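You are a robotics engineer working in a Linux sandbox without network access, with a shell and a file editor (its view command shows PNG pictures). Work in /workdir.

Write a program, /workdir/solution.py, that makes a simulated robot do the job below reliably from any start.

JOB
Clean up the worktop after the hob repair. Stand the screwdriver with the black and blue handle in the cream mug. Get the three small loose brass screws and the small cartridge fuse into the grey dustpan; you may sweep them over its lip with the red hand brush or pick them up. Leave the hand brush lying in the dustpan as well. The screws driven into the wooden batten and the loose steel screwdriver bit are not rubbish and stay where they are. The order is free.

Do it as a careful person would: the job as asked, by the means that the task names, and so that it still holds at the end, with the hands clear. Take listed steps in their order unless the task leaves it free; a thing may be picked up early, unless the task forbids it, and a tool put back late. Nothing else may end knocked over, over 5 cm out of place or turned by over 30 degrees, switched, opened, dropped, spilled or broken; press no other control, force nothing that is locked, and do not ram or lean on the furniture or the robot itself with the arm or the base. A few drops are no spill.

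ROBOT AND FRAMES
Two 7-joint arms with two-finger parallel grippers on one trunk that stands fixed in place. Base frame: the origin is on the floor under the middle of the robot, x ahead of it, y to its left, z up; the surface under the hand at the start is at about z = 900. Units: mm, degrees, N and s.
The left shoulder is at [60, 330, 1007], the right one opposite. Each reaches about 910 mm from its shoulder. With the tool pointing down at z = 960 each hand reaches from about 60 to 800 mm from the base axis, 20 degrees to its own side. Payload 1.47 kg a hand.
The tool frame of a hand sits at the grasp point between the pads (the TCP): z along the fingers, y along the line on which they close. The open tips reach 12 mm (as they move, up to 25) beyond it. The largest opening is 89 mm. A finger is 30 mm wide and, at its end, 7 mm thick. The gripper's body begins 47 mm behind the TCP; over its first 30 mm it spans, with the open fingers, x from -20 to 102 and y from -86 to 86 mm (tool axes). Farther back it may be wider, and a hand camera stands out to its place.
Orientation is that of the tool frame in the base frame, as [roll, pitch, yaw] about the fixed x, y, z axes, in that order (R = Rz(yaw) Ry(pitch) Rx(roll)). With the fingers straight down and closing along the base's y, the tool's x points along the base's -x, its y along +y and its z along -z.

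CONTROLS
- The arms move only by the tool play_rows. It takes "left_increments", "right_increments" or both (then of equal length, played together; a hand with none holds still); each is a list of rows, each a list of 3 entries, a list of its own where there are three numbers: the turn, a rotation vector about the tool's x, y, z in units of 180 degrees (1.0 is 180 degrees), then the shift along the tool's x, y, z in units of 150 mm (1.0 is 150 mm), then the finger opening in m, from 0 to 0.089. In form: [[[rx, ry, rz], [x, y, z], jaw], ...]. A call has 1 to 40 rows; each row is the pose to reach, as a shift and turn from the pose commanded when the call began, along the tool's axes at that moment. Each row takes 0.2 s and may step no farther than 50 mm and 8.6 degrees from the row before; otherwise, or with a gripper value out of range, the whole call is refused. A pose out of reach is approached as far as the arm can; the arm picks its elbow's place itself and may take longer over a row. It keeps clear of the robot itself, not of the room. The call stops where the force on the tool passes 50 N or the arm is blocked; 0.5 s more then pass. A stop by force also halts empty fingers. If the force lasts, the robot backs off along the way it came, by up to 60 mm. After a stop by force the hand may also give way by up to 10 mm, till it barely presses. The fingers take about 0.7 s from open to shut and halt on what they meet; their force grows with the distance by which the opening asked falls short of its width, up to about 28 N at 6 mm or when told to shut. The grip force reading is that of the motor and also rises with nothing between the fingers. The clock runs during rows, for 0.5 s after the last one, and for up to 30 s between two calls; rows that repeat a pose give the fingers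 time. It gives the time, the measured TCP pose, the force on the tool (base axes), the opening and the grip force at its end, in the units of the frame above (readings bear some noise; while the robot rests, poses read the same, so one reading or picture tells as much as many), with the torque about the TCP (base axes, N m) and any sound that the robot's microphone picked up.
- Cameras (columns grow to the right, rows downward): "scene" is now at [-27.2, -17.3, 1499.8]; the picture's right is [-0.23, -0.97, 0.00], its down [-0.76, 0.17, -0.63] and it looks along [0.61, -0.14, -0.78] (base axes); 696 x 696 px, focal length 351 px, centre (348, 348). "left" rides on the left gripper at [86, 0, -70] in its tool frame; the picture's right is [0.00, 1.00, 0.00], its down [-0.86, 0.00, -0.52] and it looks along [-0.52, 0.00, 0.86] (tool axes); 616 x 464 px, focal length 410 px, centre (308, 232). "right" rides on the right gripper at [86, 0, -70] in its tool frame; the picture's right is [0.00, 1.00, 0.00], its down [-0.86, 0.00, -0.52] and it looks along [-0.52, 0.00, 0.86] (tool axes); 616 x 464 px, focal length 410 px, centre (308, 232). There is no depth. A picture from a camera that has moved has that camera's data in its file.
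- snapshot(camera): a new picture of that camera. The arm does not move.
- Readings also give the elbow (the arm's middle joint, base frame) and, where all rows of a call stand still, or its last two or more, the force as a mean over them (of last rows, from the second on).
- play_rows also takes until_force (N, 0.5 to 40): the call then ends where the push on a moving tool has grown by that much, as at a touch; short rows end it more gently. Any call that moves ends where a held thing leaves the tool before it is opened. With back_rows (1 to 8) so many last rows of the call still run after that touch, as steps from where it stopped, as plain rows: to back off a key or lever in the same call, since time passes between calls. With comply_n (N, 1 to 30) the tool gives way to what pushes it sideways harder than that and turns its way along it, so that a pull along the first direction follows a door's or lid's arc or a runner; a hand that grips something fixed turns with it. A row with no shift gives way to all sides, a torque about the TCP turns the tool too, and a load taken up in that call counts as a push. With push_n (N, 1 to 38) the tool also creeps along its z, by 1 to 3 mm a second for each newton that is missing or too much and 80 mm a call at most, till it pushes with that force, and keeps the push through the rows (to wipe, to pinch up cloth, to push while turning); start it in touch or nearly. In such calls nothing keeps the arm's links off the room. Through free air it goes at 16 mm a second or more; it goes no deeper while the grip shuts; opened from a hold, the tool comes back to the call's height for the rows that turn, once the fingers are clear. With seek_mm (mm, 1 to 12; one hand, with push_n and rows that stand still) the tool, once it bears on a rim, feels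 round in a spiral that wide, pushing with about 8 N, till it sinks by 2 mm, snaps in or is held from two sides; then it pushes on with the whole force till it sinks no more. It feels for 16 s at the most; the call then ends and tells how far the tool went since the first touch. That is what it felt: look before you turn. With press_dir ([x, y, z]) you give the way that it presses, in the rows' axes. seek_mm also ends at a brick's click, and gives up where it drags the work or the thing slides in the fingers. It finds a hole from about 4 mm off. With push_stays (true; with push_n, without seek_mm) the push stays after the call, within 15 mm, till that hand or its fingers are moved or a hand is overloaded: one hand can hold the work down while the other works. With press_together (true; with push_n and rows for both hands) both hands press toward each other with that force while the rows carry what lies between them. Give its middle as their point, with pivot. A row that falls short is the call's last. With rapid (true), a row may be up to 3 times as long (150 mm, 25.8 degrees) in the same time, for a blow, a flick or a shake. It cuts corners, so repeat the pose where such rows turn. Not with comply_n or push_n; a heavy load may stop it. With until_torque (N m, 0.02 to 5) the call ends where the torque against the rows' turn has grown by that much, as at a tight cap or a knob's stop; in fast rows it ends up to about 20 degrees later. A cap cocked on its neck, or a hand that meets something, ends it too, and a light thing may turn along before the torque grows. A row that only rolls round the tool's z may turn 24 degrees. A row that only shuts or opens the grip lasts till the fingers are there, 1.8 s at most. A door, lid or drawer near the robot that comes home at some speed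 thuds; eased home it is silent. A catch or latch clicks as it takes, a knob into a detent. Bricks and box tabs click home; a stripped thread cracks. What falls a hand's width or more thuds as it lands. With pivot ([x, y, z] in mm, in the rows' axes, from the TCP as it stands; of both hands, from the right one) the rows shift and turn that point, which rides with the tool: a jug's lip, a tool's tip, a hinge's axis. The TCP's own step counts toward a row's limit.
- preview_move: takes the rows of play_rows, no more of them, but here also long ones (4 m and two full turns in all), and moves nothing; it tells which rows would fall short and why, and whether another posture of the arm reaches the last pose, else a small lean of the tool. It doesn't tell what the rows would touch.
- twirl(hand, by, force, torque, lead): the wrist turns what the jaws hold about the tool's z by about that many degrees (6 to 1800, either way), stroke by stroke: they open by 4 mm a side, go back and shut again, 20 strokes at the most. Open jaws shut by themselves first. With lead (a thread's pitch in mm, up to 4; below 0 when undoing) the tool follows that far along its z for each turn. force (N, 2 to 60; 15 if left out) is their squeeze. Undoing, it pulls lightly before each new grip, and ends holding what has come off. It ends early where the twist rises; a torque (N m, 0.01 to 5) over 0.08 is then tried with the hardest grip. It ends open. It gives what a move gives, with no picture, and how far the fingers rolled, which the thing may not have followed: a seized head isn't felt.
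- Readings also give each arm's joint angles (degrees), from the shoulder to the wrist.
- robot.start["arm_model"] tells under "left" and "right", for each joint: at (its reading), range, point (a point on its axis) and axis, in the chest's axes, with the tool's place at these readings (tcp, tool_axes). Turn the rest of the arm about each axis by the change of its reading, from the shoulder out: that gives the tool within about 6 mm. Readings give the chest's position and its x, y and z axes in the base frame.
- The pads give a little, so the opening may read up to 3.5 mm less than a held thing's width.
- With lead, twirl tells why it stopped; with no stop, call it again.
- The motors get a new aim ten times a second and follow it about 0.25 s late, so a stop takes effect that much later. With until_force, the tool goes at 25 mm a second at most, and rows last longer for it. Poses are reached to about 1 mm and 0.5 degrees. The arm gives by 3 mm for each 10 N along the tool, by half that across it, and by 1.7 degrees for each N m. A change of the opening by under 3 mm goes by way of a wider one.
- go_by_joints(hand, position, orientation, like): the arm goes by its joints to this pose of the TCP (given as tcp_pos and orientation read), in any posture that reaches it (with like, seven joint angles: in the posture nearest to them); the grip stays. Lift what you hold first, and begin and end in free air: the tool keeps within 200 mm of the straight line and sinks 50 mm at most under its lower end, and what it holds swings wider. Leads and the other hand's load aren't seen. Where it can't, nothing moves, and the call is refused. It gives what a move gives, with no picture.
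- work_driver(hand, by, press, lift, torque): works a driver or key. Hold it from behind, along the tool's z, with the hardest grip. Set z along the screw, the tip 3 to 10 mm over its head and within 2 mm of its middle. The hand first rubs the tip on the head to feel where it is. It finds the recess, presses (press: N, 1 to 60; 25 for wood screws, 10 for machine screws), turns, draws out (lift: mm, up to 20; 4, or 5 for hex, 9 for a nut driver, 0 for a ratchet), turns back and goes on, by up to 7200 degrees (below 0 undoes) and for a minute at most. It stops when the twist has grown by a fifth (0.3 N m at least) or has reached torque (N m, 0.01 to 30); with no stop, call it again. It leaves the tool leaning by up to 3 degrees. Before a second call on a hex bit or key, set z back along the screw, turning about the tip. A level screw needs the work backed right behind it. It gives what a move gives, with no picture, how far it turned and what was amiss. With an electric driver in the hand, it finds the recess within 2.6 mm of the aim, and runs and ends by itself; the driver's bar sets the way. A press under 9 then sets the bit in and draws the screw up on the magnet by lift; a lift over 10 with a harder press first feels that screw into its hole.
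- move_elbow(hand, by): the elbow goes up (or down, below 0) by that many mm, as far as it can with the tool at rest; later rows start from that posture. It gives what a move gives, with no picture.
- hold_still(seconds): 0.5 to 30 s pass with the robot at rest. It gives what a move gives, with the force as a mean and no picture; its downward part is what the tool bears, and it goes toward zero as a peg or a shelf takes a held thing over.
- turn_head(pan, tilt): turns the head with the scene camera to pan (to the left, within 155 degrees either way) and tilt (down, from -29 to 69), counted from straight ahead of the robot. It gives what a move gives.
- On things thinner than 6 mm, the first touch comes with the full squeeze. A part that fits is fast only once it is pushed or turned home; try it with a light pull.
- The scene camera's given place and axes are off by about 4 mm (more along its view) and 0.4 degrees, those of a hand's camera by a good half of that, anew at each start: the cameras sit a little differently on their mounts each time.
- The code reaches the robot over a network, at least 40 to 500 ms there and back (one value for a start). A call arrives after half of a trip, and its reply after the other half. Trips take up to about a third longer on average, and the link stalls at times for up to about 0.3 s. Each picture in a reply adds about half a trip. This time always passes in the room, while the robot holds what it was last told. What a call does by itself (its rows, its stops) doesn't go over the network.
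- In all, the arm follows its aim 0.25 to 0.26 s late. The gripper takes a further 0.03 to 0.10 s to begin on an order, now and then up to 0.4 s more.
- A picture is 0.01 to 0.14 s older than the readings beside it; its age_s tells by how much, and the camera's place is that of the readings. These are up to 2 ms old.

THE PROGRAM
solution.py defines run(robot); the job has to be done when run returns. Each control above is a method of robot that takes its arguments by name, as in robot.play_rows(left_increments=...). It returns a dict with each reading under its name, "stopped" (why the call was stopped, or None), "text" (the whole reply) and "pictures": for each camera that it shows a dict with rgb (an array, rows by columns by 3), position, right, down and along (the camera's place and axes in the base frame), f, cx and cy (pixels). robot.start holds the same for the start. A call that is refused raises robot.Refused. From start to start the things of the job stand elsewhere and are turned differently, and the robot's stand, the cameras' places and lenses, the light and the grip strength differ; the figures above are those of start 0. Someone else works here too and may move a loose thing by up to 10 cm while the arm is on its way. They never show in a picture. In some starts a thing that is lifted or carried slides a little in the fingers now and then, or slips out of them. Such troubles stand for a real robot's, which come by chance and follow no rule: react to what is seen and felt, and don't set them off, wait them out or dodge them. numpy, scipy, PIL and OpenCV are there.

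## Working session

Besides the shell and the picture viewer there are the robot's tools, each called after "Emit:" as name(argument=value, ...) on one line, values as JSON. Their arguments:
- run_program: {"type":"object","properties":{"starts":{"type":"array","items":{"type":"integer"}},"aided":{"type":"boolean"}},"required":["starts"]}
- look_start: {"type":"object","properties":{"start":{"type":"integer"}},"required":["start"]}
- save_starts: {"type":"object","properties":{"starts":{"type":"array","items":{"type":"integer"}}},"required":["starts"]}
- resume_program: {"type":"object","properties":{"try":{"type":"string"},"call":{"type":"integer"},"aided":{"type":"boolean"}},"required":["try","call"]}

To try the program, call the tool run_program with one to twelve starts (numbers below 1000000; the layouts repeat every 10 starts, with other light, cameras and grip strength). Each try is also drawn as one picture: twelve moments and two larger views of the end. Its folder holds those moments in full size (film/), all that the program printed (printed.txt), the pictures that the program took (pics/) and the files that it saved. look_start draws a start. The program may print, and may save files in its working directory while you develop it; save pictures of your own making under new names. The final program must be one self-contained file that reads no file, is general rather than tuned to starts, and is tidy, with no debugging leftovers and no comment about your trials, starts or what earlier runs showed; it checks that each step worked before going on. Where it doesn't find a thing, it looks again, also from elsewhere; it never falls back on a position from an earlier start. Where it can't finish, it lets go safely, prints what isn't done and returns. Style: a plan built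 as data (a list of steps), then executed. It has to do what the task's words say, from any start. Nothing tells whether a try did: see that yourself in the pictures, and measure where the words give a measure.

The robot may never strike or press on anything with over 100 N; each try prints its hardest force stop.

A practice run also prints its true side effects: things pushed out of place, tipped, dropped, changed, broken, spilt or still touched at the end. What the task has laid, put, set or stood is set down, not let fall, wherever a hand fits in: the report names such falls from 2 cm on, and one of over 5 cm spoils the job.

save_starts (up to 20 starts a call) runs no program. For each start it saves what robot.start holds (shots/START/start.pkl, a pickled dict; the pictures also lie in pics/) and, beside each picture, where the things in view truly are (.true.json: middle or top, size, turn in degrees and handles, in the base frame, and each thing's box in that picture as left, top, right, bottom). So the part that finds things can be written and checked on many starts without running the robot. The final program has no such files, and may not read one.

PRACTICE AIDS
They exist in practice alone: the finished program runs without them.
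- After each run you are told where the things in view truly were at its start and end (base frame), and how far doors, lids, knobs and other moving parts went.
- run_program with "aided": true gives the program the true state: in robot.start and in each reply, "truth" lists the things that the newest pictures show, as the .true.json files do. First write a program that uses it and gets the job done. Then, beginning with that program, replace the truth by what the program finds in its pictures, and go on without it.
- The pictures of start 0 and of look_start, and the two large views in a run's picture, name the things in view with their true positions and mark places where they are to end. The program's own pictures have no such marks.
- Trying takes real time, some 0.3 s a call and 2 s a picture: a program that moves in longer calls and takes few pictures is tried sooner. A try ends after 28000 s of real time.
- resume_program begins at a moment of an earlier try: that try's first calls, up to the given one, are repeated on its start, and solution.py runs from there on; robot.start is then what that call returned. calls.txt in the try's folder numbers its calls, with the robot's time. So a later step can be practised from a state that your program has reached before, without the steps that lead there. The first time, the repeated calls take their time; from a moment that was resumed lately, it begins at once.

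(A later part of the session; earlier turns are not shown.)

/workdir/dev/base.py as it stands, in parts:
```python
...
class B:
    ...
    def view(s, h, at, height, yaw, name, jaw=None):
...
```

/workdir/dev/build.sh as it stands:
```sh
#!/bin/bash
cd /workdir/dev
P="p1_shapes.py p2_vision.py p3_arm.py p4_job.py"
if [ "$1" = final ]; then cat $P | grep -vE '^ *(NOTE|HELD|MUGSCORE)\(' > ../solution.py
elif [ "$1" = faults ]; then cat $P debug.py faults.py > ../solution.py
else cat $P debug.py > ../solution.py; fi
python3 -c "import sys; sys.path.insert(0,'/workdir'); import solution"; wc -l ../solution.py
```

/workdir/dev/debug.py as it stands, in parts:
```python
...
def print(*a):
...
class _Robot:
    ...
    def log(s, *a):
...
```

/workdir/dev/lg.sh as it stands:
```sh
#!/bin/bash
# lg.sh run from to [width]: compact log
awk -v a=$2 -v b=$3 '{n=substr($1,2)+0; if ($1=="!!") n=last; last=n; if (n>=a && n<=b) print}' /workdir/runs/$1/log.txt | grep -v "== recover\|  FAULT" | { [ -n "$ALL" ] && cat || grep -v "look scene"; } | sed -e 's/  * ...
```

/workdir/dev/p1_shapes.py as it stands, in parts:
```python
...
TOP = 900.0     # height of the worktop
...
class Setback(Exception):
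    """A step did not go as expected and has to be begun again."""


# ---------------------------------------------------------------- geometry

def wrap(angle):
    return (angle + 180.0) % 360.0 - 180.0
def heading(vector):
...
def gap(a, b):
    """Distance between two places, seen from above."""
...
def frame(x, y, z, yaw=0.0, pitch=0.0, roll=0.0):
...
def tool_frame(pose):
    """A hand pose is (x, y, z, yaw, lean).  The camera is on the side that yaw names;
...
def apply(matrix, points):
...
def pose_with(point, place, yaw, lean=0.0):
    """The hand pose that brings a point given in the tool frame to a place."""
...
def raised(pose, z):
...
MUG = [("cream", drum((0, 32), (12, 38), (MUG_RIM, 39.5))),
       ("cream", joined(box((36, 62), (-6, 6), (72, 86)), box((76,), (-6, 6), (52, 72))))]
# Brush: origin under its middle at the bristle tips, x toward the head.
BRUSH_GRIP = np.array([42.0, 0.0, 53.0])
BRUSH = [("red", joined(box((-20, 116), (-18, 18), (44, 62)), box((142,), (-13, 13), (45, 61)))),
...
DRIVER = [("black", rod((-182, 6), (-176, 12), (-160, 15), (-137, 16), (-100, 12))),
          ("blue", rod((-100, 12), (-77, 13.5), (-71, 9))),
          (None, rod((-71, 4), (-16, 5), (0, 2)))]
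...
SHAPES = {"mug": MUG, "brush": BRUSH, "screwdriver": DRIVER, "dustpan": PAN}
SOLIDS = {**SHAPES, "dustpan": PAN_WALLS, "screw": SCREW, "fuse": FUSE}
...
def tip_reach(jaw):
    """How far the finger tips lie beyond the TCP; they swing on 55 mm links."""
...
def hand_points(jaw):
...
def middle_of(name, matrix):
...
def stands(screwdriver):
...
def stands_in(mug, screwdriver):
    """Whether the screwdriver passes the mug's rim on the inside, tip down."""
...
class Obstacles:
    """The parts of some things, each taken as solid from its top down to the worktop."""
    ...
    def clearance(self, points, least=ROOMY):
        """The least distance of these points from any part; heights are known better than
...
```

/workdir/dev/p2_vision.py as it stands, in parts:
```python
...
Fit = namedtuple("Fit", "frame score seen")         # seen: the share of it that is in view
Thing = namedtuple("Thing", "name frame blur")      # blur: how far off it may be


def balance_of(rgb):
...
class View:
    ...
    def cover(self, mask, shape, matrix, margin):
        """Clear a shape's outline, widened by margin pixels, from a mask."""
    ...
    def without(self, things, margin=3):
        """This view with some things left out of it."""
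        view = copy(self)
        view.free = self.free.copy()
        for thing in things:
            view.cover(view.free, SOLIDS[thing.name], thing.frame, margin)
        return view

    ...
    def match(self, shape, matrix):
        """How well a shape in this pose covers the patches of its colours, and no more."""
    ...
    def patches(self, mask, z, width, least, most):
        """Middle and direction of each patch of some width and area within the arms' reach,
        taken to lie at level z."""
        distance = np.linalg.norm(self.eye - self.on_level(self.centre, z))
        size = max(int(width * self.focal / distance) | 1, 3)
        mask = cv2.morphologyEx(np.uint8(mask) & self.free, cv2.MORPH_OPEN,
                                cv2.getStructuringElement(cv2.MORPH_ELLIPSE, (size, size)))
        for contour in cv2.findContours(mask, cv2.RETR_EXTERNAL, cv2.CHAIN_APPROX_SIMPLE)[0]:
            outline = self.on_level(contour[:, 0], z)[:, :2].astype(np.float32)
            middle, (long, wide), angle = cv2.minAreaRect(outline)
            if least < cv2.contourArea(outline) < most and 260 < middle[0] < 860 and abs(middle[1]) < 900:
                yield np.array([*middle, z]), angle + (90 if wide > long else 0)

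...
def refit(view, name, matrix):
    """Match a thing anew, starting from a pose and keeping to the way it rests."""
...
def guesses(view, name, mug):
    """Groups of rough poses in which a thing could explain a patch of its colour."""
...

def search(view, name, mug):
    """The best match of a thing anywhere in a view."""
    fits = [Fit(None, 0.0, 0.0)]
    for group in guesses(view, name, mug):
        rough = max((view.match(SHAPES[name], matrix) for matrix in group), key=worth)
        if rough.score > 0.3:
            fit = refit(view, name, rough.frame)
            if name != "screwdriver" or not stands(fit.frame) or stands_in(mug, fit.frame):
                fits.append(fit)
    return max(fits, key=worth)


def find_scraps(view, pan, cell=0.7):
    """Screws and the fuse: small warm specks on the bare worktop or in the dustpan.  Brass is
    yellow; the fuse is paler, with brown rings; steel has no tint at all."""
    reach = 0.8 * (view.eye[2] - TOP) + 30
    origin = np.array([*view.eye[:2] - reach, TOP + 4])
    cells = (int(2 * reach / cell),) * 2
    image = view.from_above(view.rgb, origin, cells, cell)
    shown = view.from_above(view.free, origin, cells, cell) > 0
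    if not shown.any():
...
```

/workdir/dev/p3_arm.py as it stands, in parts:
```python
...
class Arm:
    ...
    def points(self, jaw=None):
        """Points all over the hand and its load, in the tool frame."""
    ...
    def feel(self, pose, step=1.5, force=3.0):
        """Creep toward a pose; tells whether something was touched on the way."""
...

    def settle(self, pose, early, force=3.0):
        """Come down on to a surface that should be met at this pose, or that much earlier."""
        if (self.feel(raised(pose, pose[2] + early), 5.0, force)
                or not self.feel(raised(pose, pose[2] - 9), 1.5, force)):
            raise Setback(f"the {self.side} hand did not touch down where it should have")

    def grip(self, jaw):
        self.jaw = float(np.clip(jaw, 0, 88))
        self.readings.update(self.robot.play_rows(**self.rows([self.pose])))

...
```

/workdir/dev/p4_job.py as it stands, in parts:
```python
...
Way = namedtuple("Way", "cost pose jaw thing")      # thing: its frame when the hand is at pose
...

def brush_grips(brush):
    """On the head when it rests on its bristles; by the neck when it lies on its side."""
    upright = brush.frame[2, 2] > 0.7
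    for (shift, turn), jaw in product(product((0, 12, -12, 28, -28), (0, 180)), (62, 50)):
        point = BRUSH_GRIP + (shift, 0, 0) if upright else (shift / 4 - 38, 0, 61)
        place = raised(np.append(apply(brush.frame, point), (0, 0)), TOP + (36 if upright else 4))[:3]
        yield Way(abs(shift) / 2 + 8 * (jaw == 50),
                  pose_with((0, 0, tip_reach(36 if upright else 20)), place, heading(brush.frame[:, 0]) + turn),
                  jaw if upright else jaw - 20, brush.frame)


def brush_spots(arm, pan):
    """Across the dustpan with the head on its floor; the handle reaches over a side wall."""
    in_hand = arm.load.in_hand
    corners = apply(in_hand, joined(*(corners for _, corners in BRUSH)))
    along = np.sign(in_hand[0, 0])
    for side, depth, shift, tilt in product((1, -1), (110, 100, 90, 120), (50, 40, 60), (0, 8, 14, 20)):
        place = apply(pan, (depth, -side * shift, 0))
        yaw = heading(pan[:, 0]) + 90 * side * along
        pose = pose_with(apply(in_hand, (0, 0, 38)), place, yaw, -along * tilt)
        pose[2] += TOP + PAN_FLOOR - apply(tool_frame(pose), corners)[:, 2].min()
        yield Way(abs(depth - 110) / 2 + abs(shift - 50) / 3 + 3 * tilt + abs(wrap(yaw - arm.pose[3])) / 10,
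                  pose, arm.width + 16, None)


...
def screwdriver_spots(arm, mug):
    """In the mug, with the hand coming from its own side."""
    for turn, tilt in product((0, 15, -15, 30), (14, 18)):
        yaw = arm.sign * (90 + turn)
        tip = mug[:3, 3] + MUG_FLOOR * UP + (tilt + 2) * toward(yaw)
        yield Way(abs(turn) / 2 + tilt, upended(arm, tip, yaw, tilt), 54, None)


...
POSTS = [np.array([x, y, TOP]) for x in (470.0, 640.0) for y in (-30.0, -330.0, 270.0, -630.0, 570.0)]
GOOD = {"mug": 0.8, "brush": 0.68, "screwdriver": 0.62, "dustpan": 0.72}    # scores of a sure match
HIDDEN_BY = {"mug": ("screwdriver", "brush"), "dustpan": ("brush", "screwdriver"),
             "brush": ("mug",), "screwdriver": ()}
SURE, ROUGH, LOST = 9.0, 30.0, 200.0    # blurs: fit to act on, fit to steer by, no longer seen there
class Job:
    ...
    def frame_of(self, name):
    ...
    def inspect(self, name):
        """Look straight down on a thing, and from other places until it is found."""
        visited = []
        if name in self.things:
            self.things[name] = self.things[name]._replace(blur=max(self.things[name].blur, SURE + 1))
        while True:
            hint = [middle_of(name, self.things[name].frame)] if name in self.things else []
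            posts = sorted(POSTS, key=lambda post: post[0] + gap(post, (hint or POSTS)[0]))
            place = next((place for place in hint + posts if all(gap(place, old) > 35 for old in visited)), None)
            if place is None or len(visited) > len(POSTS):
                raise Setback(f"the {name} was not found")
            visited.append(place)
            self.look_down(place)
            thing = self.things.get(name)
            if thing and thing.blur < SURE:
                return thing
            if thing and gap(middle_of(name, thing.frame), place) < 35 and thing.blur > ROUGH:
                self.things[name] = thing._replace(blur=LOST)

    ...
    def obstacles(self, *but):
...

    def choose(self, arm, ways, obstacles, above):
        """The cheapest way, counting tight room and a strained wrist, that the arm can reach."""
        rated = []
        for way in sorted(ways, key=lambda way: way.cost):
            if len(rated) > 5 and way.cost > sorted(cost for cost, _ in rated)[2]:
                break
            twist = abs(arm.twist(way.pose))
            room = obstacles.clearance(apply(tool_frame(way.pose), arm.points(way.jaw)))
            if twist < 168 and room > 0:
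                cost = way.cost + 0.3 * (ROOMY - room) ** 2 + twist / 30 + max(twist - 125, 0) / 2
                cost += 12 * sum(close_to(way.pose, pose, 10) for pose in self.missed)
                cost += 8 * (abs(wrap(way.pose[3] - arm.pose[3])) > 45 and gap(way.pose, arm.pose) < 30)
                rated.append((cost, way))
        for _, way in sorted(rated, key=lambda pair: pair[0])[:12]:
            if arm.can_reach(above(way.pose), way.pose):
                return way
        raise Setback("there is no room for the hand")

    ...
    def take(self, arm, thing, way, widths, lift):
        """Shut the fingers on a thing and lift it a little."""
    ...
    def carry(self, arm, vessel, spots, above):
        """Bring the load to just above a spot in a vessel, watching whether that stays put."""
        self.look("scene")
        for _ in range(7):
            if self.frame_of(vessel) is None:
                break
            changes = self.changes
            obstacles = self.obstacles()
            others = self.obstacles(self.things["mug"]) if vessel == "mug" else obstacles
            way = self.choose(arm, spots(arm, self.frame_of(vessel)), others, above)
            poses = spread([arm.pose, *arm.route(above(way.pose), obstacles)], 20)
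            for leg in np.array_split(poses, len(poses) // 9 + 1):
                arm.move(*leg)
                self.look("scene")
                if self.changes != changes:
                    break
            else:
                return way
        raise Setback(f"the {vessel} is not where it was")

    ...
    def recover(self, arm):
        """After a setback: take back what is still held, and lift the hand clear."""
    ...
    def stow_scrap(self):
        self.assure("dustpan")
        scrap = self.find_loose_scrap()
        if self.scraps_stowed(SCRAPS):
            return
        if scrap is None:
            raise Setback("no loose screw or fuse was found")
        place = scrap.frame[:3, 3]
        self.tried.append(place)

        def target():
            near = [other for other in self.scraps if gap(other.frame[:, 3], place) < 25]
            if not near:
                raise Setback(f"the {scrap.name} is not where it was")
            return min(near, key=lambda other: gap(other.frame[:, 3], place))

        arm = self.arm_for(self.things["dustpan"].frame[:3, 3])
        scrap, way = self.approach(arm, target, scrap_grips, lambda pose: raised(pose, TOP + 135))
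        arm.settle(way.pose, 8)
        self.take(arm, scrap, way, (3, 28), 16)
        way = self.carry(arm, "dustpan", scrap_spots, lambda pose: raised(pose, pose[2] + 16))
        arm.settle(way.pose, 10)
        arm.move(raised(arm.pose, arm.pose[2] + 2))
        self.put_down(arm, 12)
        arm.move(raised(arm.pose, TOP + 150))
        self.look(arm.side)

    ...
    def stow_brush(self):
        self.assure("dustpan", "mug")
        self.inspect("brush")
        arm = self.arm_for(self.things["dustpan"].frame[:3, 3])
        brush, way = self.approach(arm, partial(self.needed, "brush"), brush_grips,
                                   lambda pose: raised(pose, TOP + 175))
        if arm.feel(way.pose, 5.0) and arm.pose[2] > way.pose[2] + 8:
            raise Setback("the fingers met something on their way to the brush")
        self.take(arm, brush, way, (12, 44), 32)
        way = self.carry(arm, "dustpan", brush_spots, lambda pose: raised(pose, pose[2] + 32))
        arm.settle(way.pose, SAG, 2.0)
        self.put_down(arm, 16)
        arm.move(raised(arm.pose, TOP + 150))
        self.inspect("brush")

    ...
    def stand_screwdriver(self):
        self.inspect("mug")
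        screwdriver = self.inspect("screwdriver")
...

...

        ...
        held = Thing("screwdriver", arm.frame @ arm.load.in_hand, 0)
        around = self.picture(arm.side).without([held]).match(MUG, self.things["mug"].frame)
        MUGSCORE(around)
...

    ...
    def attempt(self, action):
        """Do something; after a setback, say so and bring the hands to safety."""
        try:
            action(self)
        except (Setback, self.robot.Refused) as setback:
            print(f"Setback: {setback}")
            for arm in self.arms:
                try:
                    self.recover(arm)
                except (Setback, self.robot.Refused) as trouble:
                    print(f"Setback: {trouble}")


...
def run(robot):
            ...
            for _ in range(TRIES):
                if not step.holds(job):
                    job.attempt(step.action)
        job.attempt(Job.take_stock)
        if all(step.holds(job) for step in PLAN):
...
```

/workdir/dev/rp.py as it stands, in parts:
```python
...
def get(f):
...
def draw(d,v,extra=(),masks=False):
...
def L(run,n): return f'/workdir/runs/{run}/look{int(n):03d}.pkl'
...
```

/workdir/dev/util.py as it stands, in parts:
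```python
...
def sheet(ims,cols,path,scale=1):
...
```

```bash
cd /workdir/dev; python3 - <<'E'
s=open('p4_job.py').read()
a=s.index('def brush_grips'); b=s.index('def brush_spots')
s=s[:a]+'''def brush_grips(brush):
    """Across its head, over its centre of weight, whichever way up it lies."""
    upness = brush.frame[2, 2]
    width, height = 36 if abs(upness) > 0.7 else 62, 36 if upness > 0.7 else 10
    for shift, turn, spare in product((0, 12, -12, 28, -28), (0, 180), (26, 14)):
        x, y, _ = apply(brush.frame, BRUSH_GRIP + (shift, 0, 0))
        pose = pose_with((0, 0, tip_reach(width)), np.array([x, y, TOP + height]), heading(brush.frame[:, 0]) + turn)
        yield Way(abs(shift) / 2 + 8 * (spare == 14), pose, width + spare, brush.frame)


'''+s[b:]
s=s.replace("for turn, tilt in product((0, 15, -15, 30), (14, 18)):","for turn, tilt in product((0, 15, -15, 30, -30, 45), (14, 18)):")
s=s.replace('''    def choose(self, arm, ways, obstacles, above):''','''    def choose(self, arm, ways, obstacles, above, bare=False):''')
s=s.replace('''            room = obstacles.clearance(apply(tool_frame(way.pose), arm.points(way.jaw)))
''','''            points = hand_points(round(way.jaw)) if bare else arm.points(way.jaw)
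            room = obstacles.clearance(apply(tool_frame(way.pose), points))
''')
s=s.replace('''            others = self.obstacles(self.things["mug"]) if vessel == "mug" else obstacles
            way = self.choose(arm, spots(arm, self.frame_of(vessel)), others, above)
''','''            way = self.choose(arm, spots(arm, self.frame_of(vessel)), obstacles, above, bare=vessel == "mug")
''')
s=s.replace("self.take(arm, brush, way, (12, 44), 32)","self.take(arm, brush, way, (25, way.jaw - 6), 32)")
s=s.replace('.without([held]).match(MUG, self.things["mug"].frame)','.without([held]).match(MUG[:1], self.things["mug"].frame)')
s=s.replace('raise Setback(f"the {name} was not found")','raise Missing(f"the {name} was not found")')
s=s.replace('raise Setback("no loose screw or fuse was found")','raise Missing("no loose screw or fuse was found")')
s=s.replace('''        """Do something; after a setback, say so and bring the hands to safety."""
        try:
            action(self)
        except (Setback, self.robot.Refused) as setback:
            print(f"Setback: {setback}")
            for arm in self.arms:
                try:
                    self.recover(arm)
                except (Setback, self.robot.Refused) as trouble:
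                    print(f"Setback: {trouble}")
''','''        """Do something; after a setback, say so, bring the hands to safety and return it."""
        try:
            action(self)
        except (Setback, self.robot.Refused) as setback:
            print(f"Setback: {setback}")
            for arm in self.arms:
                try:
                    self.recover(arm)
                except (Setback, self.robot.Refused) as trouble:
                    print(f"Setback: {trouble}")
            return setback
        return None
''')
s=s.replace('''                if not step.holds(job):
                    job.attempt(step.action)
''','''                if step.holds(job) or isinstance(job.attempt(step.action), Missing):
                    break
''')
open('p4_job.py','w').write(s)
s=open('p1_shapes.py').read()
s=s.replace('''    """A step did not go as expected and has to be begun again."""
''','''    """A step did not go as expected and has to be begun again."""


class Missing(Setback):
    """A thing was looked for everywhere in vain."""
''')
s=s.replace("BRUSH_GRIP = np.array([42.0, 0.0, 53.0])","BRUSH_GRIP = np.array([42.0, 0.0, 31.0])")
open('p1_shapes.py','w').write(s)
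E
cat > t12.py <<'E'
# mug check on stored pictures, and the room of the hand at the mug
from rp import *
for run in sorted(glob.glob('/workdir/runs/01[1-4]_*')):
    for l in open(run+'/log.txt'):
        if 'mugscore' in l:
            n=int(l[1:].split()[0])
            try: d,v=get(L(run[14:],n))
            except Exception as e: continue
            a=[a for a in d['arms'] if a[0]==d['camera']][0]
            held=Thing('screwdriver',a[1]@a[3][1],0) if a[3] else d['things']['screwdriver']
            mug=d['things']['mug'].frame
            f=v.without([held]).match(MUG[:1],mug)
            print(run[14:],n,l.split()[-2],'->',round(f.score,2),round(f.seen,2),'mug yaw',round(heading(mug[:,0])),'room',round(Obstacles([('mug',mug)]).clearance(apply(a[1],hand_points(54)),40),1))
E
python3 t12.py
```

```text
011_start120 161 0.92 -> 0.92 0.35 mug yaw -109 room 40.0
011_start121 158 0.84 -> 0.91 0.42 mug yaw 17 room 40.0
011_start122 161 0.92 -> 0.92 0.36 mug yaw -104 room 40.0
011_start123 168 0.94 -> 0.94 0.41 mug yaw 86 room 40.0
011_start124 166 0.91 -> 0.91 0.35 mug yaw -49 room 40.0
011_start125 444 0.84 -> 0.86 0.47 mug yaw -142 room 40.0
011_start126 163 0.91 -> 0.91 0.37 mug yaw -103 room 40.0
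011_start127 157 0.87 -> 0.91 0.31 mug yaw 176 room 40.0
011_start128 160 0.9 -> 0.91 0.31 mug yaw 112 room 40.0
011_start129 163 0.88 -> 0.89 0.35 mug yaw 143 room 40.0
012_start200 250 0.9 -> 0.89 0.31 mug yaw -110 room 40.0
012_start201 201 0.81 -> 0.84 0.35 mug yaw 14 room 40.0
013_start202 298 0.14 -> 0.15 0.44 mug yaw -104 room 40
013_start202 338 0.86 -> 0.86 0.31 mug yaw -106 room 40.0
013_start204 256 0.89 -> 0.89 0.32 mug yaw -49 room 40.0
014_start202 248 0.1 -> 0.11 0.41 mug yaw -104 room 40
014_start202 289 0.9 -> 0.9 0.34 mug yaw -106 room 40.0
014_start203 630 0.0 -> 0.87 0.33 mug yaw 86 room 8.5
014_start203 666 0.0 -> 0.87 0.38 mug yaw 86 room 13.4
014_start203 702 0.0 -> 0.86 0.36 mug yaw 86 room 10.2
014_start203 816 0.86 -> 0.86 0.3 mug yaw 86 room 19.5
```

```bash
cd /workdir/dev; cat > plans.txt <<'E'
{212: [("vessel","brush",(0,80,0),-1)],
 213: [("slip","brush",0),("slip","screwdriver",70)],
 215: [("slip","brush",-60)],
 216: [("slip","brush",40)]}
E
./build.sh faults
```

```text
1304 ../solution.py
```

Emit:
run_program(starts=[212,213,215,216], aided=true)

```text
start 212: the program ran to its end; ended at 336 s after 199 calls; force stops 0; side effects: none; picture: runs/015_start212/film.png
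truly, at the start (base frame, mm): bit screwdriver middle [572.0, 353.0, 914.0], turned 108.0 degrees; case screw middle [394.0, -57.0, 904.0], turned -50.0 degrees; dustpan middle [390.0, -378.0, 932.0], turned 90.0 degrees; case screw middle [455.0, -10.0, 904.0], turned -90.0 degrees; case screw middle [375.0, 30.0, 904.0], turned -90.0 degrees; 13 amp fuse middle [457.0, -90.0, 903.0], turned -90.0 degrees; hand brush middle [311.0, -29.0, 939.0], turned -98.0 degrees; mug middle [460.0, 166.0, 947.0], turned -104.0 degrees; black test lead middle [607.0, 2.0, 905.0]; black test probe middle [667.0, -134.0, 907.0], turned -90.0 degrees; red test probe middle [667.0, -110.0, 907.0], turned -90.0 degrees; scorched heating element middle [631.0, -315.0, 914.0], turned -120.0 degrees; red test lead middle [642.0, 2.0, 905.0]
truly, at the end (base frame, mm): bit screwdriver middle [468.0, 165.0, 993.0], turned 167.0 degrees; dustpan middle [390.0, -378.0, 932.0], turned 90.0 degrees; case screw middle [369.0, -379.0, 907.0], turned -178.0 degrees; case screw middle [411.0, -378.0, 907.0], turned -177.0 degrees; 13 amp fuse middle [322.0, -376.0, 906.0], turned -180.0 degrees; hand brush middle [441.0, -287.0, 948.0], turned -171.0 degrees; support batten middle [555.0, -680.0, 922.0], turned -90.0 degrees
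truly, parts that move: meter dial turns from 0 (shut) to 165 (open) degrees: 0 at the start, 0 to 0 on the way, 0 at the end; top tool drawer slides from 0 (shut) to 420 (open) mm: 0 at the start, 0 to 0 on the way, 0 at the end; second tool drawer slides from 0 (shut) to 420 (open) mm: 0 at the start, 0 to 0 on the way, 0 at the end
F vessel brush
END calls 199 time 335.8 cpu 35

start 213: the program ran to its end; ended at 848 s after 525 calls; force stops 0; side effects: none; picture: runs/015_start213/film.png
truly, at the start (base frame, mm): bit screwdriver middle [672.0, 353.0, 914.0], turned 108.0 degrees; case screw middle [494.0, -57.0, 904.0], turned -50.0 degrees; dustpan middle [490.0, -378.0, 932.0], turned 90.0 degrees; case screw middle [555.0, -10.0, 904.0], turned -90.0 degrees; case screw middle [475.0, 30.0, 904.0], turned -90.0 degrees; 13 amp fuse middle [557.0, -90.0, 903.0], turned -90.0 degrees; hand brush middle [390.0, 91.0, 939.0], turned -90.0 degrees
truly, at the end (base frame, mm): bit screwdriver middle [-128.0, 137.0, 60.0], turned 101.0 degrees; mug top [488.0, 91.0, 907.0], turned 85.0 degrees; dustpan middle [486.0, -378.0, 932.0], turned 91.0 degrees; 13 amp fuse middle [416.0, -381.0, 906.0], turned -180.0 degrees; hand brush middle [537.0, -307.0, 931.0], turned -176.0 degrees
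truly, parts that move: meter dial turns from 0 (shut) to 165 (open) degrees: 0 at the start, 0 to 0 on the way, 0 at the end; top tool drawer slides from 0 (shut) to 420 (open) mm: 0 at the start, 0 to 0 on the way, 0 at the end; second tool drawer slides from 0 (shut) to 420 (open) mm: 0 at the start, 0 to 0 on the way, 0 at the end; spare battery release button turns from 0 (shut) to 14 (open) degrees: -0 at the start, -0 to -0 on the way, -0 at the end
F slip brush
Setback: the brush slipped from the fingers
Setback: the right hand did not touch down where it should have
Setback: the right hand did not touch down where it should have
Setback: the right hand did not touch down where it should have
F slip screwdriver
Setback: the screwdriver slipped from the fingers
Setback: the screwdriver was not found
Setback: the screwdriver was not found
Setback: the right hand did not touch down where it should have
Setback: the screwdriver was not found
Setback: there is no room for the hand
Setback: the screwdriver was not found
NOT done: the screwdriver standing in the mug
END calls 525 time 848.3 cpu 143

start 215: the program ran to its end; ended at 310 s after 203 calls; force stops 0; side effects: none; picture: runs/015_start215/film.png
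truly, at the start (base frame, mm): bit screwdriver middle [672.0, 253.0, 914.0], turned 108.0 degrees; case screw middle [494.0, -157.0, 904.0], turned -50.0 degrees; dustpan middle [490.0, -478.0, 932.0], turned 90.0 degrees; case screw middle [555.0, -110.0, 904.0], turned -90.0 degrees; case screw middle [475.0, -70.0, 904.0], turned -90.0 degrees; 13 amp fuse middle [557.0, -190.0, 903.0], turned -90.0 degrees; hand brush middle [379.0, 18.0, 939.0], turned -82.0 degrees; front right outer spade middle [763.0, 515.0, 937.0], turned 80.0 degrees; mug middle [538.0, 39.0, 947.0], turned -141.0 degrees
truly, at the end (base frame, mm): bit screwdriver middle [556.0, 33.0, 993.0], turned 179.0 degrees; dustpan middle [492.0, -482.0, 932.0], turned 90.0 degrees; hand brush middle [540.0, -391.0, 929.0], turned -166.0 degrees
truly, parts that move: meter dial turns from 0 (shut) to 165 (open) degrees: 0 at the start, 0 to 0 on the way, 0 at the end; top tool drawer slides from 0 (shut) to 420 (open) mm: 0 at the start, 0 to 0 on the way, 0 at the end; second tool drawer slides from 0 (shut) to 420 (open) mm: 0 at the start, 0 to 0 on the way, 0 at the end
F slip brush
Setback: the brush slipped from the fingers
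END calls 203 time 309.5 cpu 34

start 216: the program ran to its end; ended at 362 s after 199 calls; force stops 0; side effects: none; picture: runs/015_start216/film.png
truly, at the start (base frame, mm): bit screwdriver middle [622.0, 253.0, 914.0], turned 108.0 degrees; mug top [461.0, 78.0, 907.0], turned -102.0 degrees; case screw middle [444.0, -157.0, 904.0], turned -50.0 degrees; dustpan middle [440.0, -478.0, 932.0], turned 90.0 degrees; case screw middle [505.0, -110.0, 904.0], turned -90.0 degrees; case screw middle [425.0, -70.0, 904.0], turned -90.0 degrees; 13 amp fuse middle [507.0, -190.0, 903.0], turned -90.0 degrees; hand brush middle [344.0, -30.0, 939.0], turned -80.0 degrees; mug middle [457.0, 60.0, 947.0], turned -102.0 degrees
truly, at the end (base frame, mm): bit screwdriver middle [463.0, 60.0, 993.0], turned 167.0 degrees; dustpan middle [440.0, -478.0, 932.0], turned 90.0 degrees; 13 amp fuse middle [373.0, -477.0, 906.0], turned -180.0 degrees; hand brush middle [494.0, -419.0, 943.0], turned 178.0 degrees
truly, parts that move: meter dial turns from 0 (shut) to 165 (open) degrees: 0 at the start, 0 to 0 on the way, 0 at the end; top tool drawer slides from 0 (shut) to 420 (open) mm: 0 at the start, 0 to 0 on the way, 0 at the end; second tool drawer slides from 0 (shut) to 420 (open) mm: 0 at the start, 0 to 0 on the way, 0 at the end; slim cupboard door turns from 0 (shut) to 100 (open) degrees: 0 at the start, 0 to 0 on the way, 0 at the end
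F slip brush
Setback: the brush slipped from the fingers
END calls 199 time 361.8 cpu 36
```

```bash
cd /workdir/dev; grep -n "FAULT\|!! S\|== stow_b\|== stand" ../runs/015_start213/log.txt | cut -c1-110 | head -12; ./lg.sh 015_start213 112 150 140
```

```text
149:[117 171s]   FAULT slip brush 0
162:!! Setback: the brush slipped from the fingers
196:!! Setback: the right hand did not touch down where it should have
233:!! Setback: the right hand did not touch down where it should have
270:!! Setback: the right hand did not touch down where it should have
296:[215 340s]   FAULT slip screwdriver 70
316:!! Setback: the screwdriver slipped from the fingers
354:!! Setback: the screwdriver was not found
390:!! Setback: the screwdriver was not found
432:!! Setback: the right hand did not touch down where it should have
513:!! Setback: the screwdriver was not found
593:!! Setback: there is no room for the hand
112 r 16 [385 46 1073] [-179 0 90 ] w 61 
113 look right mug[489 111]86b4 brush[388 89]-90b3 drv[677 354]19b4 pan[487 -301]-90b4 f[417 -377 ] s[465 -377] s[509 -376] s[557 -369]
114 choose [388 47 960 89 0 ] jaw 62 cost 0.0
115 r 23 [388 48 959] [-179 -0 89] w 61 
116 r 1 [388 47 959] [179 -0 89] w 35 
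117 r 2 [387 47 991] [179 -0 89] w 35 
117 TRUTH hand brush [388 90 971] -90 1
!! F slip brush
119 choose [495 -316 963 -0 0 ] jaw 51 cost 9.0
120 r 9 [408 -87 1011] [-179 -0 89] w 35 
120 TRUTH hand brush [409 -45 992] -90 0
122 r 8 [431 -222 1010] [179 0 89] w 35 
122 TRUTH hand brush [432 -180 990] -90 1
122 dropping at [431 -222 1010 89 -0 ]
123 r 2 [431 -222 1010] [-179 -0 89] w 61 
123 TRUTH hand brush [424 -163 920] -101 90
124 r 2 [431 -222 1010] [179 0 89] w 0 
!! Setback: the brush slipped from the fingers
125 r 1 [431 -221 1010] [179 0 89] w 0 
126 r 1 [431 -221 1010] [179 0 89] w 14 
127 r 2 [431 -222 1069] [-179 -0 89] w 14 
128 r 4 [431 -221 1210] [179 -0 89] w 14 
128 == inspect brush
129 r 14 [363 -180 1195] [179 -30 0] w 88 
130 look right mug[489 111]86b4 drv[677 354]19b4 pan[487 -301]-90b4 brush[422 -163]-101b4 f[416 -380] s[463 -379] s[506 -379] s[553 -371]
131 choose [421 -206 930 78 0 ] jaw 88 cost 0.0
132 r 12 [421 -205 1074] [179 -0 79 ] w 88 
133 look right mug[489 111]86b4 drv[677 354]19b4 pan[487 -301]-90b4 brush[422 -163]-101b4 f[416 -380] s[463 -379] s[506 -379] s[553 -371]
134 choose [421 -206 930 78 0 ] jaw 88 cost 0.0
135 r 29 [421 -206 930] [-179 -0 78] w 88 
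136 r 1 [420 -205 931] [-179 -0 78] w 60 
136 TRUTH hand brush [421 -162 920] -101 91
137 r 2 [420 -206 962] [179 0 78] w 60 
137 TRUTH hand brush [421 -163 951] -101 91
139 choose [494 -323 949 -0 8 ] jaw 76 cost 31.9
140 r 8 [462 -271 974 ] [-179 -2 51] w 60 
140 TRUTH hand brush [483 -232 964] -128 91
142 r 7 [478 -299 976] [179 -5 25] w 60 
142 TRUTH hand brush [514 -272 969] -154 91
144 r 7 [494 -323 982] [-179 -8 -0] w 60 
144 TRUTH hand brush [538 -316 977] 180 91
146 r 3 [494 -322 971] [-179 -8 -0] w 60 
146 TRUTH hand brush [539 -315 966] 180 91
147 r 21 [493 -324 940] [-179 -8 -0] w 60 
147 TRUTH hand brush [538 -316 935] 180 91
!! Setback: the right hand did not touch down where it should have
148 r 1 [493 -325 940] [-179 -7 -0] w 60 
149 r 25 [419 -206 942] [-179 0 78] w 60 
149 TRUTH hand brush [420 -163 930] -101 91
150 r 15 [421 -204 932] [-180 -0 78] w 60  TOUCH 
150 TRUTH hand brush [421 -161 920] -101 91
```

```bash
cd /workdir/dev; sed -n 575,593p ../runs/015_start213/log.txt | grep -v rows | sed -e 's/  */ /g' | cut -c1-200; python3 - <<'E'
s=open('p3_arm.py').read()
old=s[s.index('    def settle('):s.index('    def grip(')]
new='''    def settle(self, pose, leeway, force=3.0):
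        """Come down on to a surface that should be met at this pose, give or take some mm."""
        if (self.feel(raised(pose, pose[2] + leeway), 5.0, force)
                or not self.feel(raised(pose, pose[2] - leeway), 1.5, force)):
            raise Setback(f"the {self.side} hand did not touch down where it should have")

'''
s=s.replace(old,new); open('p3_arm.py','w').write(s)
s=open('p4_job.py').read()
s=s.replace("arm.settle(way.pose, 8)","arm.settle(way.pose, 9)"); open('p4_job.py','w').write(s)
E
```

```text
[436 699s] look right mug[487. 110.7]85b4 dustpan[ 482.8 -301.5]-89b4 screwdriver[478.1 74.6]61b88 brush[ 433. -338.6]14b22 f[ 410.8 -379.9] s[ 458.4 -379.2] s[ 500.8 -378.4] s[ 549.3 -370.3]
[440 706s] look left mug[487. 110.7]85b4 dustpan[ 482.8 -301.5]-89b4 screwdriver[478.1 74.6]61b200 brush[ 433. -338.6]14b22 f[ 410.8 -379.9] s[ 458.4 -379.2] s[ 500.8 -378.4] s[ 549.3 -370.3]
[442 710s] look left mug[487. 110.7]85b4 dustpan[ 482.8 -301.5]-89b4 screwdriver[ 509.8 -229.6]180b9 brush[ 433. -338.6]14b22 f[ 410.8 -379.9] s[ 458.4 -379.2] s[ 500.8 -378.4] s[ 549.3 -370.3]
[443 710s] preview left hand would fall short: row 3, 4, 5, 6 (row 3: the arm is stretched; short by 18.0 mm and 12.0 degrees; no clear posture reaches the last pose from here)
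[444 710s] preview left hand would fall short: row 3, 4, 5, 6 (row 3: the arm is stretched; short by 18.0 mm and 12.0 degrees; no clear posture reaches the last pose from here)
[445 710s] preview left hand would fall short: row 3, 4, 5, 6 (row 3: the arm is stretched; short by 14.0 mm and 9.0 degrees; no clear posture reaches the last pose from here)
[446 710s] preview left hand would fall short: row 3, 4, 5, 6 (row 3: the arm is stretched; short by 21.0 mm and 14.0 degrees; no clear posture reaches the last pose from here; it does with the tool t
[447 710s] preview left hand would fall short: row 3, 4, 5, 6 (row 3: the arm is stretched; short by 14.0 mm and 9.0 degrees; no clear posture reaches the last pose from here)
[448 710s] preview left hand would fall short: row 3, 4, 5, 6 (row 3: the arm is stretched; short by 20.0 mm and 14.0 degrees; no clear posture reaches the last pose from here)
[449 710s] preview left hand would fall short: row 3, 4, 5, 6 (row 3: the arm is stretched; short by 21.0 mm and 14.0 degrees; no clear posture reaches the last pose from here; it does with the tool t
[450 710s] preview left hand would fall short: row 3, 4, 5, 6 (row 3: the arm is stretched; short by 20.0 mm and 14.0 degrees; no clear posture reaches the last pose from here)
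[451 710s] preview left hand would fall short: row 3, 4, 5, 6 (row 3: the arm is stretched; short by 19.0 mm and 13.0 degrees; no clear posture reaches the last pose from here; it does with the tool t
[452 710s] preview left hand would fall short: row 3, 4, 5, 6 (row 3: the arm is stretched; short by 29.0 mm and 21.0 degrees; no clear posture reaches the last pose from here; it does with the tool t
[453 710s] preview left hand would fall short: row 3, 4, 5, 6 (row 3: the arm is stretched; short by 26.0 mm and 19.0 degrees; no clear posture reaches the last pose from here; it does with the tool t
!! Setback: there is no room for the hand
```

```bash
cd /workdir/dev; python3 - <<'E'
s=open('p2_vision.py').read()
s=s.replace("view.cover(view.free, SOLIDS[thing.name], thing.frame, margin)","view.cover(view.free, SHAPES[thing.name], thing.frame, margin)"); open('p2_vision.py','w').write(s)
s=open('p4_job.py').read()
s=s.replace('"brush": ("mug",), "screwdriver": ()}','"brush": ("mug",), "screwdriver": ("dustpan",)}'); open('p4_job.py','w').write(s)
E
cat > t13.py <<'E'
# best false match with the real thing hidden, and true scores from above
from rp import *
import collections
false=collections.defaultdict(list); true=collections.defaultdict(list)
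for run in sorted(sum((glob.glob('/workdir/runs/'+p) for p in sys.argv[1:]),[])):
    for f in sorted(glob.glob(run+'/look*.pkl'))[:140]:
        d,v=get(f)
        if any(a[3] for a in d['arms']): continue
        T={k:t for k,t in d['things'].items() if t.blur<30}
        for name in SHAPES:
            if name not in T: continue
            w=v.without([T[k] for k in HIDDEN_BY[name] if k in T])
            m=w.match(SHAPES[name],T[name].frame)
            if d['camera']!='scene' and m.seen>0.85 and T[name].blur<9: true[name].append((round(refit(w,name,T[name].frame).score,2),run[-3:],f[-7:-4]))
            fit=search(w.without([T[name]],14),name,None)
            if fit.score>0.45 and fit.seen>0.3 and gap(middle_of(name,fit.frame),middle_of(name,T[name].frame))>70:
                false[name].append((round(fit.score,2),round(float(fit.seen),1),run[-3:],f[-7:-4]+d['camera'][0],tuple(middle_of(name,fit.frame)[:2].round().astype(int).tolist())))
for k in SHAPES:
    print(k,'true n',len(true[k]),'lowest',sorted(true[k])[:4]); print('   false',len(false[k]),sorted(false[k])[::-1][:6])
E
python3 t13.py '011_*12[0-5]' '015_*213' > /tmp/a.txt & python3 t13.py '011_*12[6-9]' '014_*' '015_*21[256]' > /tmp/b.txt; wait; cat /tmp/a.txt /tmp/b.txt | tr -d "'" | cut -c1-300
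```

```text
mug true n 57 lowest [(0.93, 123, 009), (0.93, 123, 105), (0.93, 124, 009), (0.94, 123, 007)]
   false 52 [(0.83, 0.4, 121, 174r, (585, -564)), (0.82, 0.5, 122, 012r, (540, -519)), (0.8, 0.4, 122, 177r, (540, -519)), (0.79, 0.5, 121, 012r, (585, -565)), (0.79, 0.4, 213, 418r, (635, -516)), (0.79, 0.4, 213, 300r, (634, -518))]
brush true n 66 lowest [(0.34, 124, 166), (0.38, 123, 168), (0.51, 122, 161), (0.54, 120, 161)]
   false 16 [(0.96, 0.6, 213, 418r, (697, -263)), (0.96, 0.5, 213, 462r, (690, -261)), (0.96, 0.5, 213, 428r, (685, -262)), (0.9, 0.4, 213, 404r, (534, -306)), (0.89, 0.4, 213, 432r, (535, -307)), (0.89, 0.3, 213, 434r, (693, -290))]
screwdriver true n 80 lowest [(0.72, 120, 129), (0.72, 123, 173), (0.72, 213, 351), (0.73, 120, 166)]
   false 68 [(0.8, 0.9, 121, 056r, (744, -567)), (0.78, 0.9, 125, 166l, (468, 178)), (0.77, 0.9, 213, 058r, (792, -516)), (0.77, 0.9, 125, 222l, (461, 173)), (0.77, 0.9, 125, 194l, (462, 174)), (0.76, 1.0, 213, 039r, (338, -112))]
dustpan true n 53 lowest [(0.75, 122, 104), (0.79, 122, 015), (0.83, 122, 012), (0.87, 122, 127)]
   false 182 [(0.89, 0.8, 124, 180r, (176, -308)), (0.87, 0.8, 121, 169l, (176, 89)), (0.87, 0.7, 120, 170l, (175, 107)), (0.86, 0.7, 120, 172l, (174, 39)), (0.86, 0.6, 120, 166l, (177, 45)), (0.85, 1.0, 213, 363r, (166, 110))]
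mug true n 45 lowest [(0.92, 128, 009), (0.93, 128, 104), (0.93, 203, 009), (0.93, 216, 105)]
   false 53 [(0.83, 0.4, 212, 013r, (539, -519)), (0.82, 0.5, 126, 012r, (591, -619)), (0.82, 0.4, 216, 197r, (591, -623)), (0.82, 0.4, 129, 179r, (638, -515)), (0.81, 0.4, 216, 013r, (592, -623)), (0.81, 0.4, 212, 197r, (539, -520))]
brush true n 73 lowest [(0.03, 202, 248), (0.17, 202, 289), (0.35, 216, 180), (0.37, 126, 163)]
   false 26 [(0.97, 0.4, 203, 245r, (858, 99)), (0.97, 0.3, 203, 294r, (856, 99)), (0.97, 0.3, 203, 147r, (856, 98)), (0.94, 0.4, 203, 440r, (855, 96)), (0.94, 0.3, 203, 343r, (854, 96)), (0.93, 0.3, 203, 392r, (852, 96))]
screwdriver true n 91 lowest [(0.68, 202, 299), (0.68, 216, 191), (0.69, 216, 190), (0.7, 127, 162)]
   false 65 [(0.82, 0.7, 203, 434r, (500, 159)), (0.81, 0.8, 215, 149r, (273, -261)), (0.81, 0.7, 203, 239r, (502, 158)), (0.8, 0.7, 203, 337r, (502, 158)), (0.79, 1.0, 216, 155l, (422, 180)), (0.79, 1.0, 126, 137l, (426, 175))]
dustpan true n 105 lowest [(0.68, 202, 248), (0.74, 202, 153), (0.79, 129, 015), (0.79, 129, 106)]
   false 181 [(0.97, 0.7, 202, 162l, (425, -406)), (0.95, 0.9, 202, 157r, (421, -406)), (0.91, 0.5, 216, 195r, (176, -329)), (0.88, 0.9, 128, 129r, (171, 124)), (0.86, 0.5, 215, 040r, (215, -245)), (0.84, 1.0, 203, 204l, (165, 222))]
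```

```bash
cd /workdir/dev; cat > t14.py <<'E'
# true scores by camera, for things whose place is known
from rp import *
import collections
true=collections.defaultdict(list)
for run in sorted(sum((glob.glob('/workdir/runs/'+p) for p in sys.argv[1:]),[])):
    for f in sorted(glob.glob(run+'/look*.pkl'))[:90]:
        try: d,v=get(f)
        except Exception: continue
        if any(a[3] for a in d['arms']) and d['camera']!='scene': continue
        T={k:t for k,t in d['things'].items() if t.blur<30}
        for name in ('screwdriver','mug'):
            if name not in T or T[name].blur>9: continue
            w=v.without([T[k] for k in HIDDEN_BY[name] if k in T])
            m=w.match(SHAPES[name],T[name].frame)
            top=gap(w.eye,middle_of(name,T[name].frame))<160
            if m.seen>0.8 and (top or (d['camera']=='scene' and int(f[-7:-4])%3==0)):
                true[name+('/standing' if name=='screwdriver' and stands(T[name].frame) else ''),d['camera']=='scene'].append(round(refit(w,name,T[name].frame).score,2))
for k,v in sorted(true.items()): print(k,len(v),sorted(v)[:8],np.median(v))
E
python3 t14.py '011_*' '012_*' > /tmp/a.txt & python3 t14.py '010_*' '015_*' '009_*' > /tmp/b.txt; wait; cat /tmp/a.txt /tmp/b.txt | tr -d "'" | cut -c1-200; python3 - <<'E'
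import sys; sys.path.insert(0,'/workdir/dev')
from rp import *
ims=[]
for run,n in (('011_start121',56),('011_start125',166),('015_start213',39),('015_start216',155)):
    d,v=get(L(run,n)); T=d['things']
    fit=search(v.without([T['screwdriver'],T['dustpan']],14),'screwdriver',None)
    d['things']={}; d['scraps']=[]
    ims.append(draw(d,v,[Thing('screwdriver',fit.frame,0)]))
sheet(ims,2,'/workdir/dev/v.png',.8)
E
```

```text
(mug, False) 35 [0.93, 0.93, 0.93, 0.94, 0.94, 0.95, 0.95, 0.95] 0.96
(mug, True) 121 [0.79, 0.9, 0.9, 0.91, 0.91, 0.91, 0.91, 0.91] 0.92
(screwdriver, False) 49 [0.84, 0.85, 0.85, 0.85, 0.85, 0.86, 0.86, 0.86] 0.88
(screwdriver, True) 86 [0.66, 0.67, 0.67, 0.68, 0.68, 0.68, 0.69, 0.7] 0.73
(screwdriver/standing, False) 33 [0.7, 0.7, 0.7, 0.7, 0.71, 0.71, 0.72, 0.72] 0.75
(screwdriver/standing, True) 2 [0.73, 0.74] 0.735
(mug, False) 60 [0.91, 0.92, 0.93, 0.93, 0.93, 0.93, 0.93, 0.93] 0.96
(mug, True) 122 [0.89, 0.9, 0.9, 0.9, 0.9, 0.9, 0.9, 0.9] 0.93
(screwdriver, False) 65 [0.84, 0.84, 0.84, 0.84, 0.84, 0.84, 0.85, 0.85] 0.88
(screwdriver, True) 107 [0.66, 0.66, 0.67, 0.67, 0.68, 0.69, 0.69, 0.7] 0.73
(screwdriver/standing, False) 79 [0.56, 0.61, 0.62, 0.62, 0.63, 0.66, 0.68, 0.68] 0.73
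(screwdriver/standing, True) 3 [0.56, 0.63, 0.67] 0.63
```

View /workdir/dev/v.png

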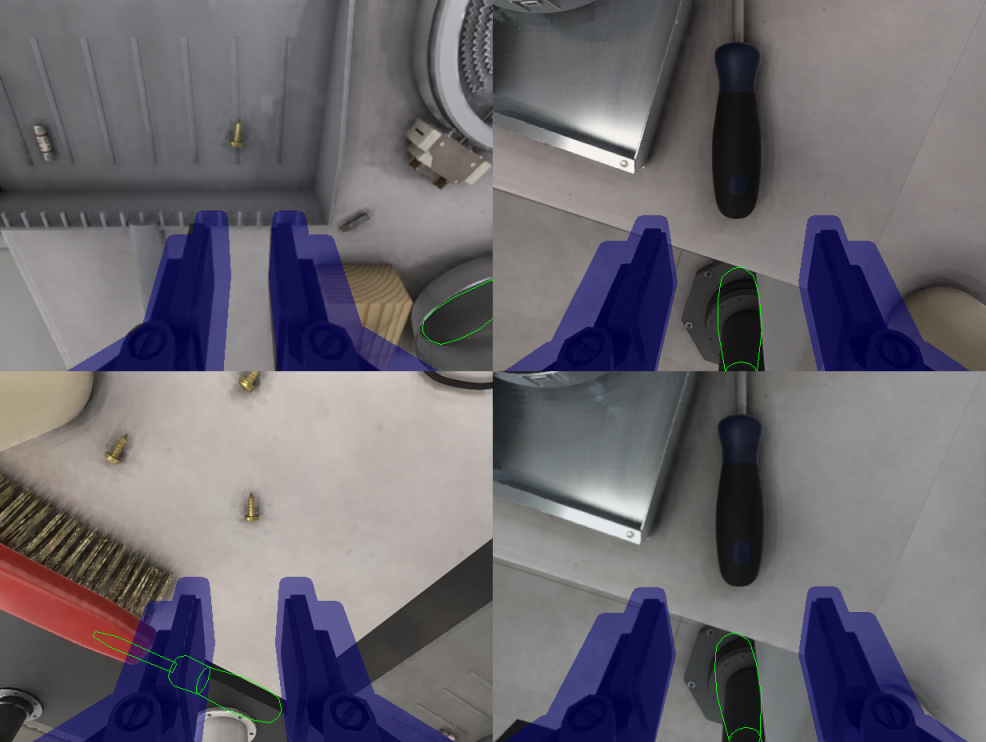

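```bash
cd /workdir/dev; cat > t15.py <<'E'
# collar score for true and false screwdrivers
from rp import *
import collections
R=collections.defaultdict(list)
for run in sorted(sum((glob.glob('/workdir/runs/'+p) for p in sys.argv[1:]),[])):
    for f in sorted(glob.glob(run+'/look*.pkl'))[:140]:
        try: d,v=get(f)
        except Exception: continue
        if any(a[3] for a in d['arms']): continue
        T={k:t for k,t in d['things'].items() if t.blur<30}
        if 'screwdriver' not in T: continue
        w=v.without([T[k] for k in ('dustpan',) if k in T]); s=T['screwdriver']
        if not stands(s.frame) and w.match(DRIVER,s.frame).seen>0.8 and w.match(DRIVER[1:2],s.frame).seen>0.8:
            fit=refit(w,'screwdriver',s.frame); c=w.match(DRIVER[1:2],fit.frame)
            R['true',d['camera']=='scene'].append((round(c.score,2),round(fit.score,2)))
        w=w.without([s],14); fit=search(w,'screwdriver',None)
        if fit.score>0.6 and fit.seen>0.3 and gap(middle_of('screwdriver',fit.frame),middle_of('screwdriver',s.frame))>70:
            c=w.match(DRIVER[1:2],fit.frame)
            if c.seen>0.6: R['false',d['camera']=='scene'].append((round(c.score,2),round(fit.score,2),run[-3:],f[-7:-4]))
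for k,v in sorted(R.items()): print(k,len(v),sorted(v,reverse=k[0]=='false')[:6])
E
python3 t15.py '011_*' '012_*' > /tmp/a.txt & python3 t15.py '010_*' '015_*' '014_*' > /tmp/b.txt; wait; cat /tmp/a.txt /tmp/b.txt | tr -d "'" | cut -c1-220
```

```text
(true, False) 89 [(0.58, 0.83), (0.58, 0.86), (0.64, 0.76), (0.64, 0.81), (0.64, 0.84), (0.64, 0.84)]
(true, True) 14 [(0.33, 0.67), (0.33, 0.72), (0.35, 0.75), (0.36, 0.71), (0.37, 0.7), (0.39, 0.73)]
(true, False) 71 [(0.62, 0.76), (0.64, 0.8), (0.66, 0.75), (0.66, 0.8), (0.67, 0.74), (0.67, 0.8)]
(true, True) 14 [(0.33, 0.72), (0.35, 0.72), (0.36, 0.72), (0.37, 0.75), (0.38, 0.71), (0.39, 0.7)]
```

```bash
cd /workdir/dev; python3 - <<'E'
s=open('p2_vision.py').read()
old=s[s.index('def search('):s.index('def find_scraps(')]
new='''def plausible(view, name, matrix, mug):
    """Things are on the worktop; the screwdriver stands in the mug, or shows its blue collar."""
    if name != "screwdriver":
        return middle_of(name, matrix)[0] > NEAREST
    return stands_in(mug, matrix) if stands(matrix) else view.match(DRIVER[1:2], matrix).seen > 0.6


def search(view, name, mug):
    """The best match of a thing anywhere in a view."""
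    groups = ([view.match(SHAPES[name], matrix) for matrix in group] for group in guesses(view, name, mug))
    fits = [refit(view, name, rough.frame) for rough in (max(group, key=worth) for group in groups)
            if rough.score > 0.3]
    return max((fit for fit in fits if plausible(view, name, fit.frame, mug)), key=worth, default=Fit(None, 0.0, 0.0))


'''
s=s.replace(old,new)
s=s.replace("and 260 < middle[0] < 860 and","and NEAREST < middle[0] < FARTHEST and")
s=s.replace('''Thing = namedtuple("Thing", "name frame blur")      # blur: how far off it may be
''','''Thing = namedtuple("Thing", "name frame blur")      # blur: how far off it may be
NEAREST, FARTHEST = 260.0, 860.0                    # the stretch ahead in which things are looked for
''')
open('p2_vision.py','w').write(s)
s=open('p4_job.py').read()
s=s.replace('GOOD = {"mug": 0.8,','GOOD = {"mug": 0.85,'); open('p4_job.py','w').write(s)
E
./build.sh; cat t_vis.py | head -40; ls ../shots | wc -l
```

```text
1231 ../solution.py
import sys,glob,time,json; sys.path.insert(0,'dev')
from util import load,truth_of,uv,sheet,pickle
exec(open('dev/p1_shapes.py').read()+open('dev/p2_vision.py').read())
np.set_printoptions(precision=1,suppress=True,linewidth=200)
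def mkview(p,white,jaw):
    v=View(p,white)
    if jaw:
        Rc=np.array([[0,1,0],[-.8569,0,-.5154],[-.5154,0,.8569]])
        R=v.axes.T@Rc; T=np.eye(4); T[:3,:3]=R; T[:3,3]=v.eye-R@CAMERA
        v.cover(v.free,finger_shape(jaw),T,10)
    return v
def true_frames(T):
    o={}
    b=T['hand brush'][0]; o['brush']=frame(*b['centre'][:2],TOP,b['yaw'])
    m=T['mug'][0]; o['mug']=frame(*(np.array(m['centre'])-18.5*uv(m['yaw']))[:2],TOP,m['yaw'])
    p=T['dustpan'][0]; o['dustpan']=frame(*(np.array(p['centre'])+171.5*uv(p['yaw']))[:2],TOP,p['yaw']+180)
    d=T['bit screwdriver'][0]; o['screwdriver']=frame(*(np.array(d['centre'])+99*uv(d['yaw']-90))[:2],TOP+14,d['yaw']-90)
    return o
def dataset():
    for s in [1,2,3,4,5,6,7,8,9,10,11,13]:
        d=f'runs/005_start{s}'; T=truth_of(d); F=true_frames(T)
        W={'l':balance_of(load(d+'/s_left.pkl')['rgb']),'r':balance_of(load(d+'/s_mid.pkl')['rgb']),'s':balance_of(load(d+'/scene.pkl')['rgb'])}
        for n,c,jaw in [('s_left','l',89),('c_drv','l',89),('s_mid','r',89),('c_small','r',89),('h_fuse','r',26),('s_right','r',89),('h_bit','r',26),('scene','s',0)]:
            yield s,n,mkview(load(f'{d}/{n}.pkl'),W[c],jaw),T,F
if __name__=='__main__':
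    res={}; t0=time.time(); nv=0
    for s,n,v,T,F in dataset():
        nv+=1
        for name in SHAPES:
            f=search(v,name,F['mug'])
            tr=v.match(SHAPES[name],F[name])
            if f.frame is None: e=None
            else:
                piv=SHAPES[name][0][1].mean(0)
                e=(*(np.linalg.inv(F[name])@f.frame@np.append(piv,1))[:3]-piv,wrap(heading(f.frame[:3,0])-heading(F[name][:3,0])))
            res.setdefault((name,n),[]).append((s,f.score,f.seen,e,tr.seen))
    print('per view',(time.time()-t0)/nv)
    for k,rs in sorted(res.items()):
        good=[r for r in rs if r[3] is not None and np.linalg.norm(r[3][:3])<20]
        bad=[r for r in rs if r not in good]
40
```

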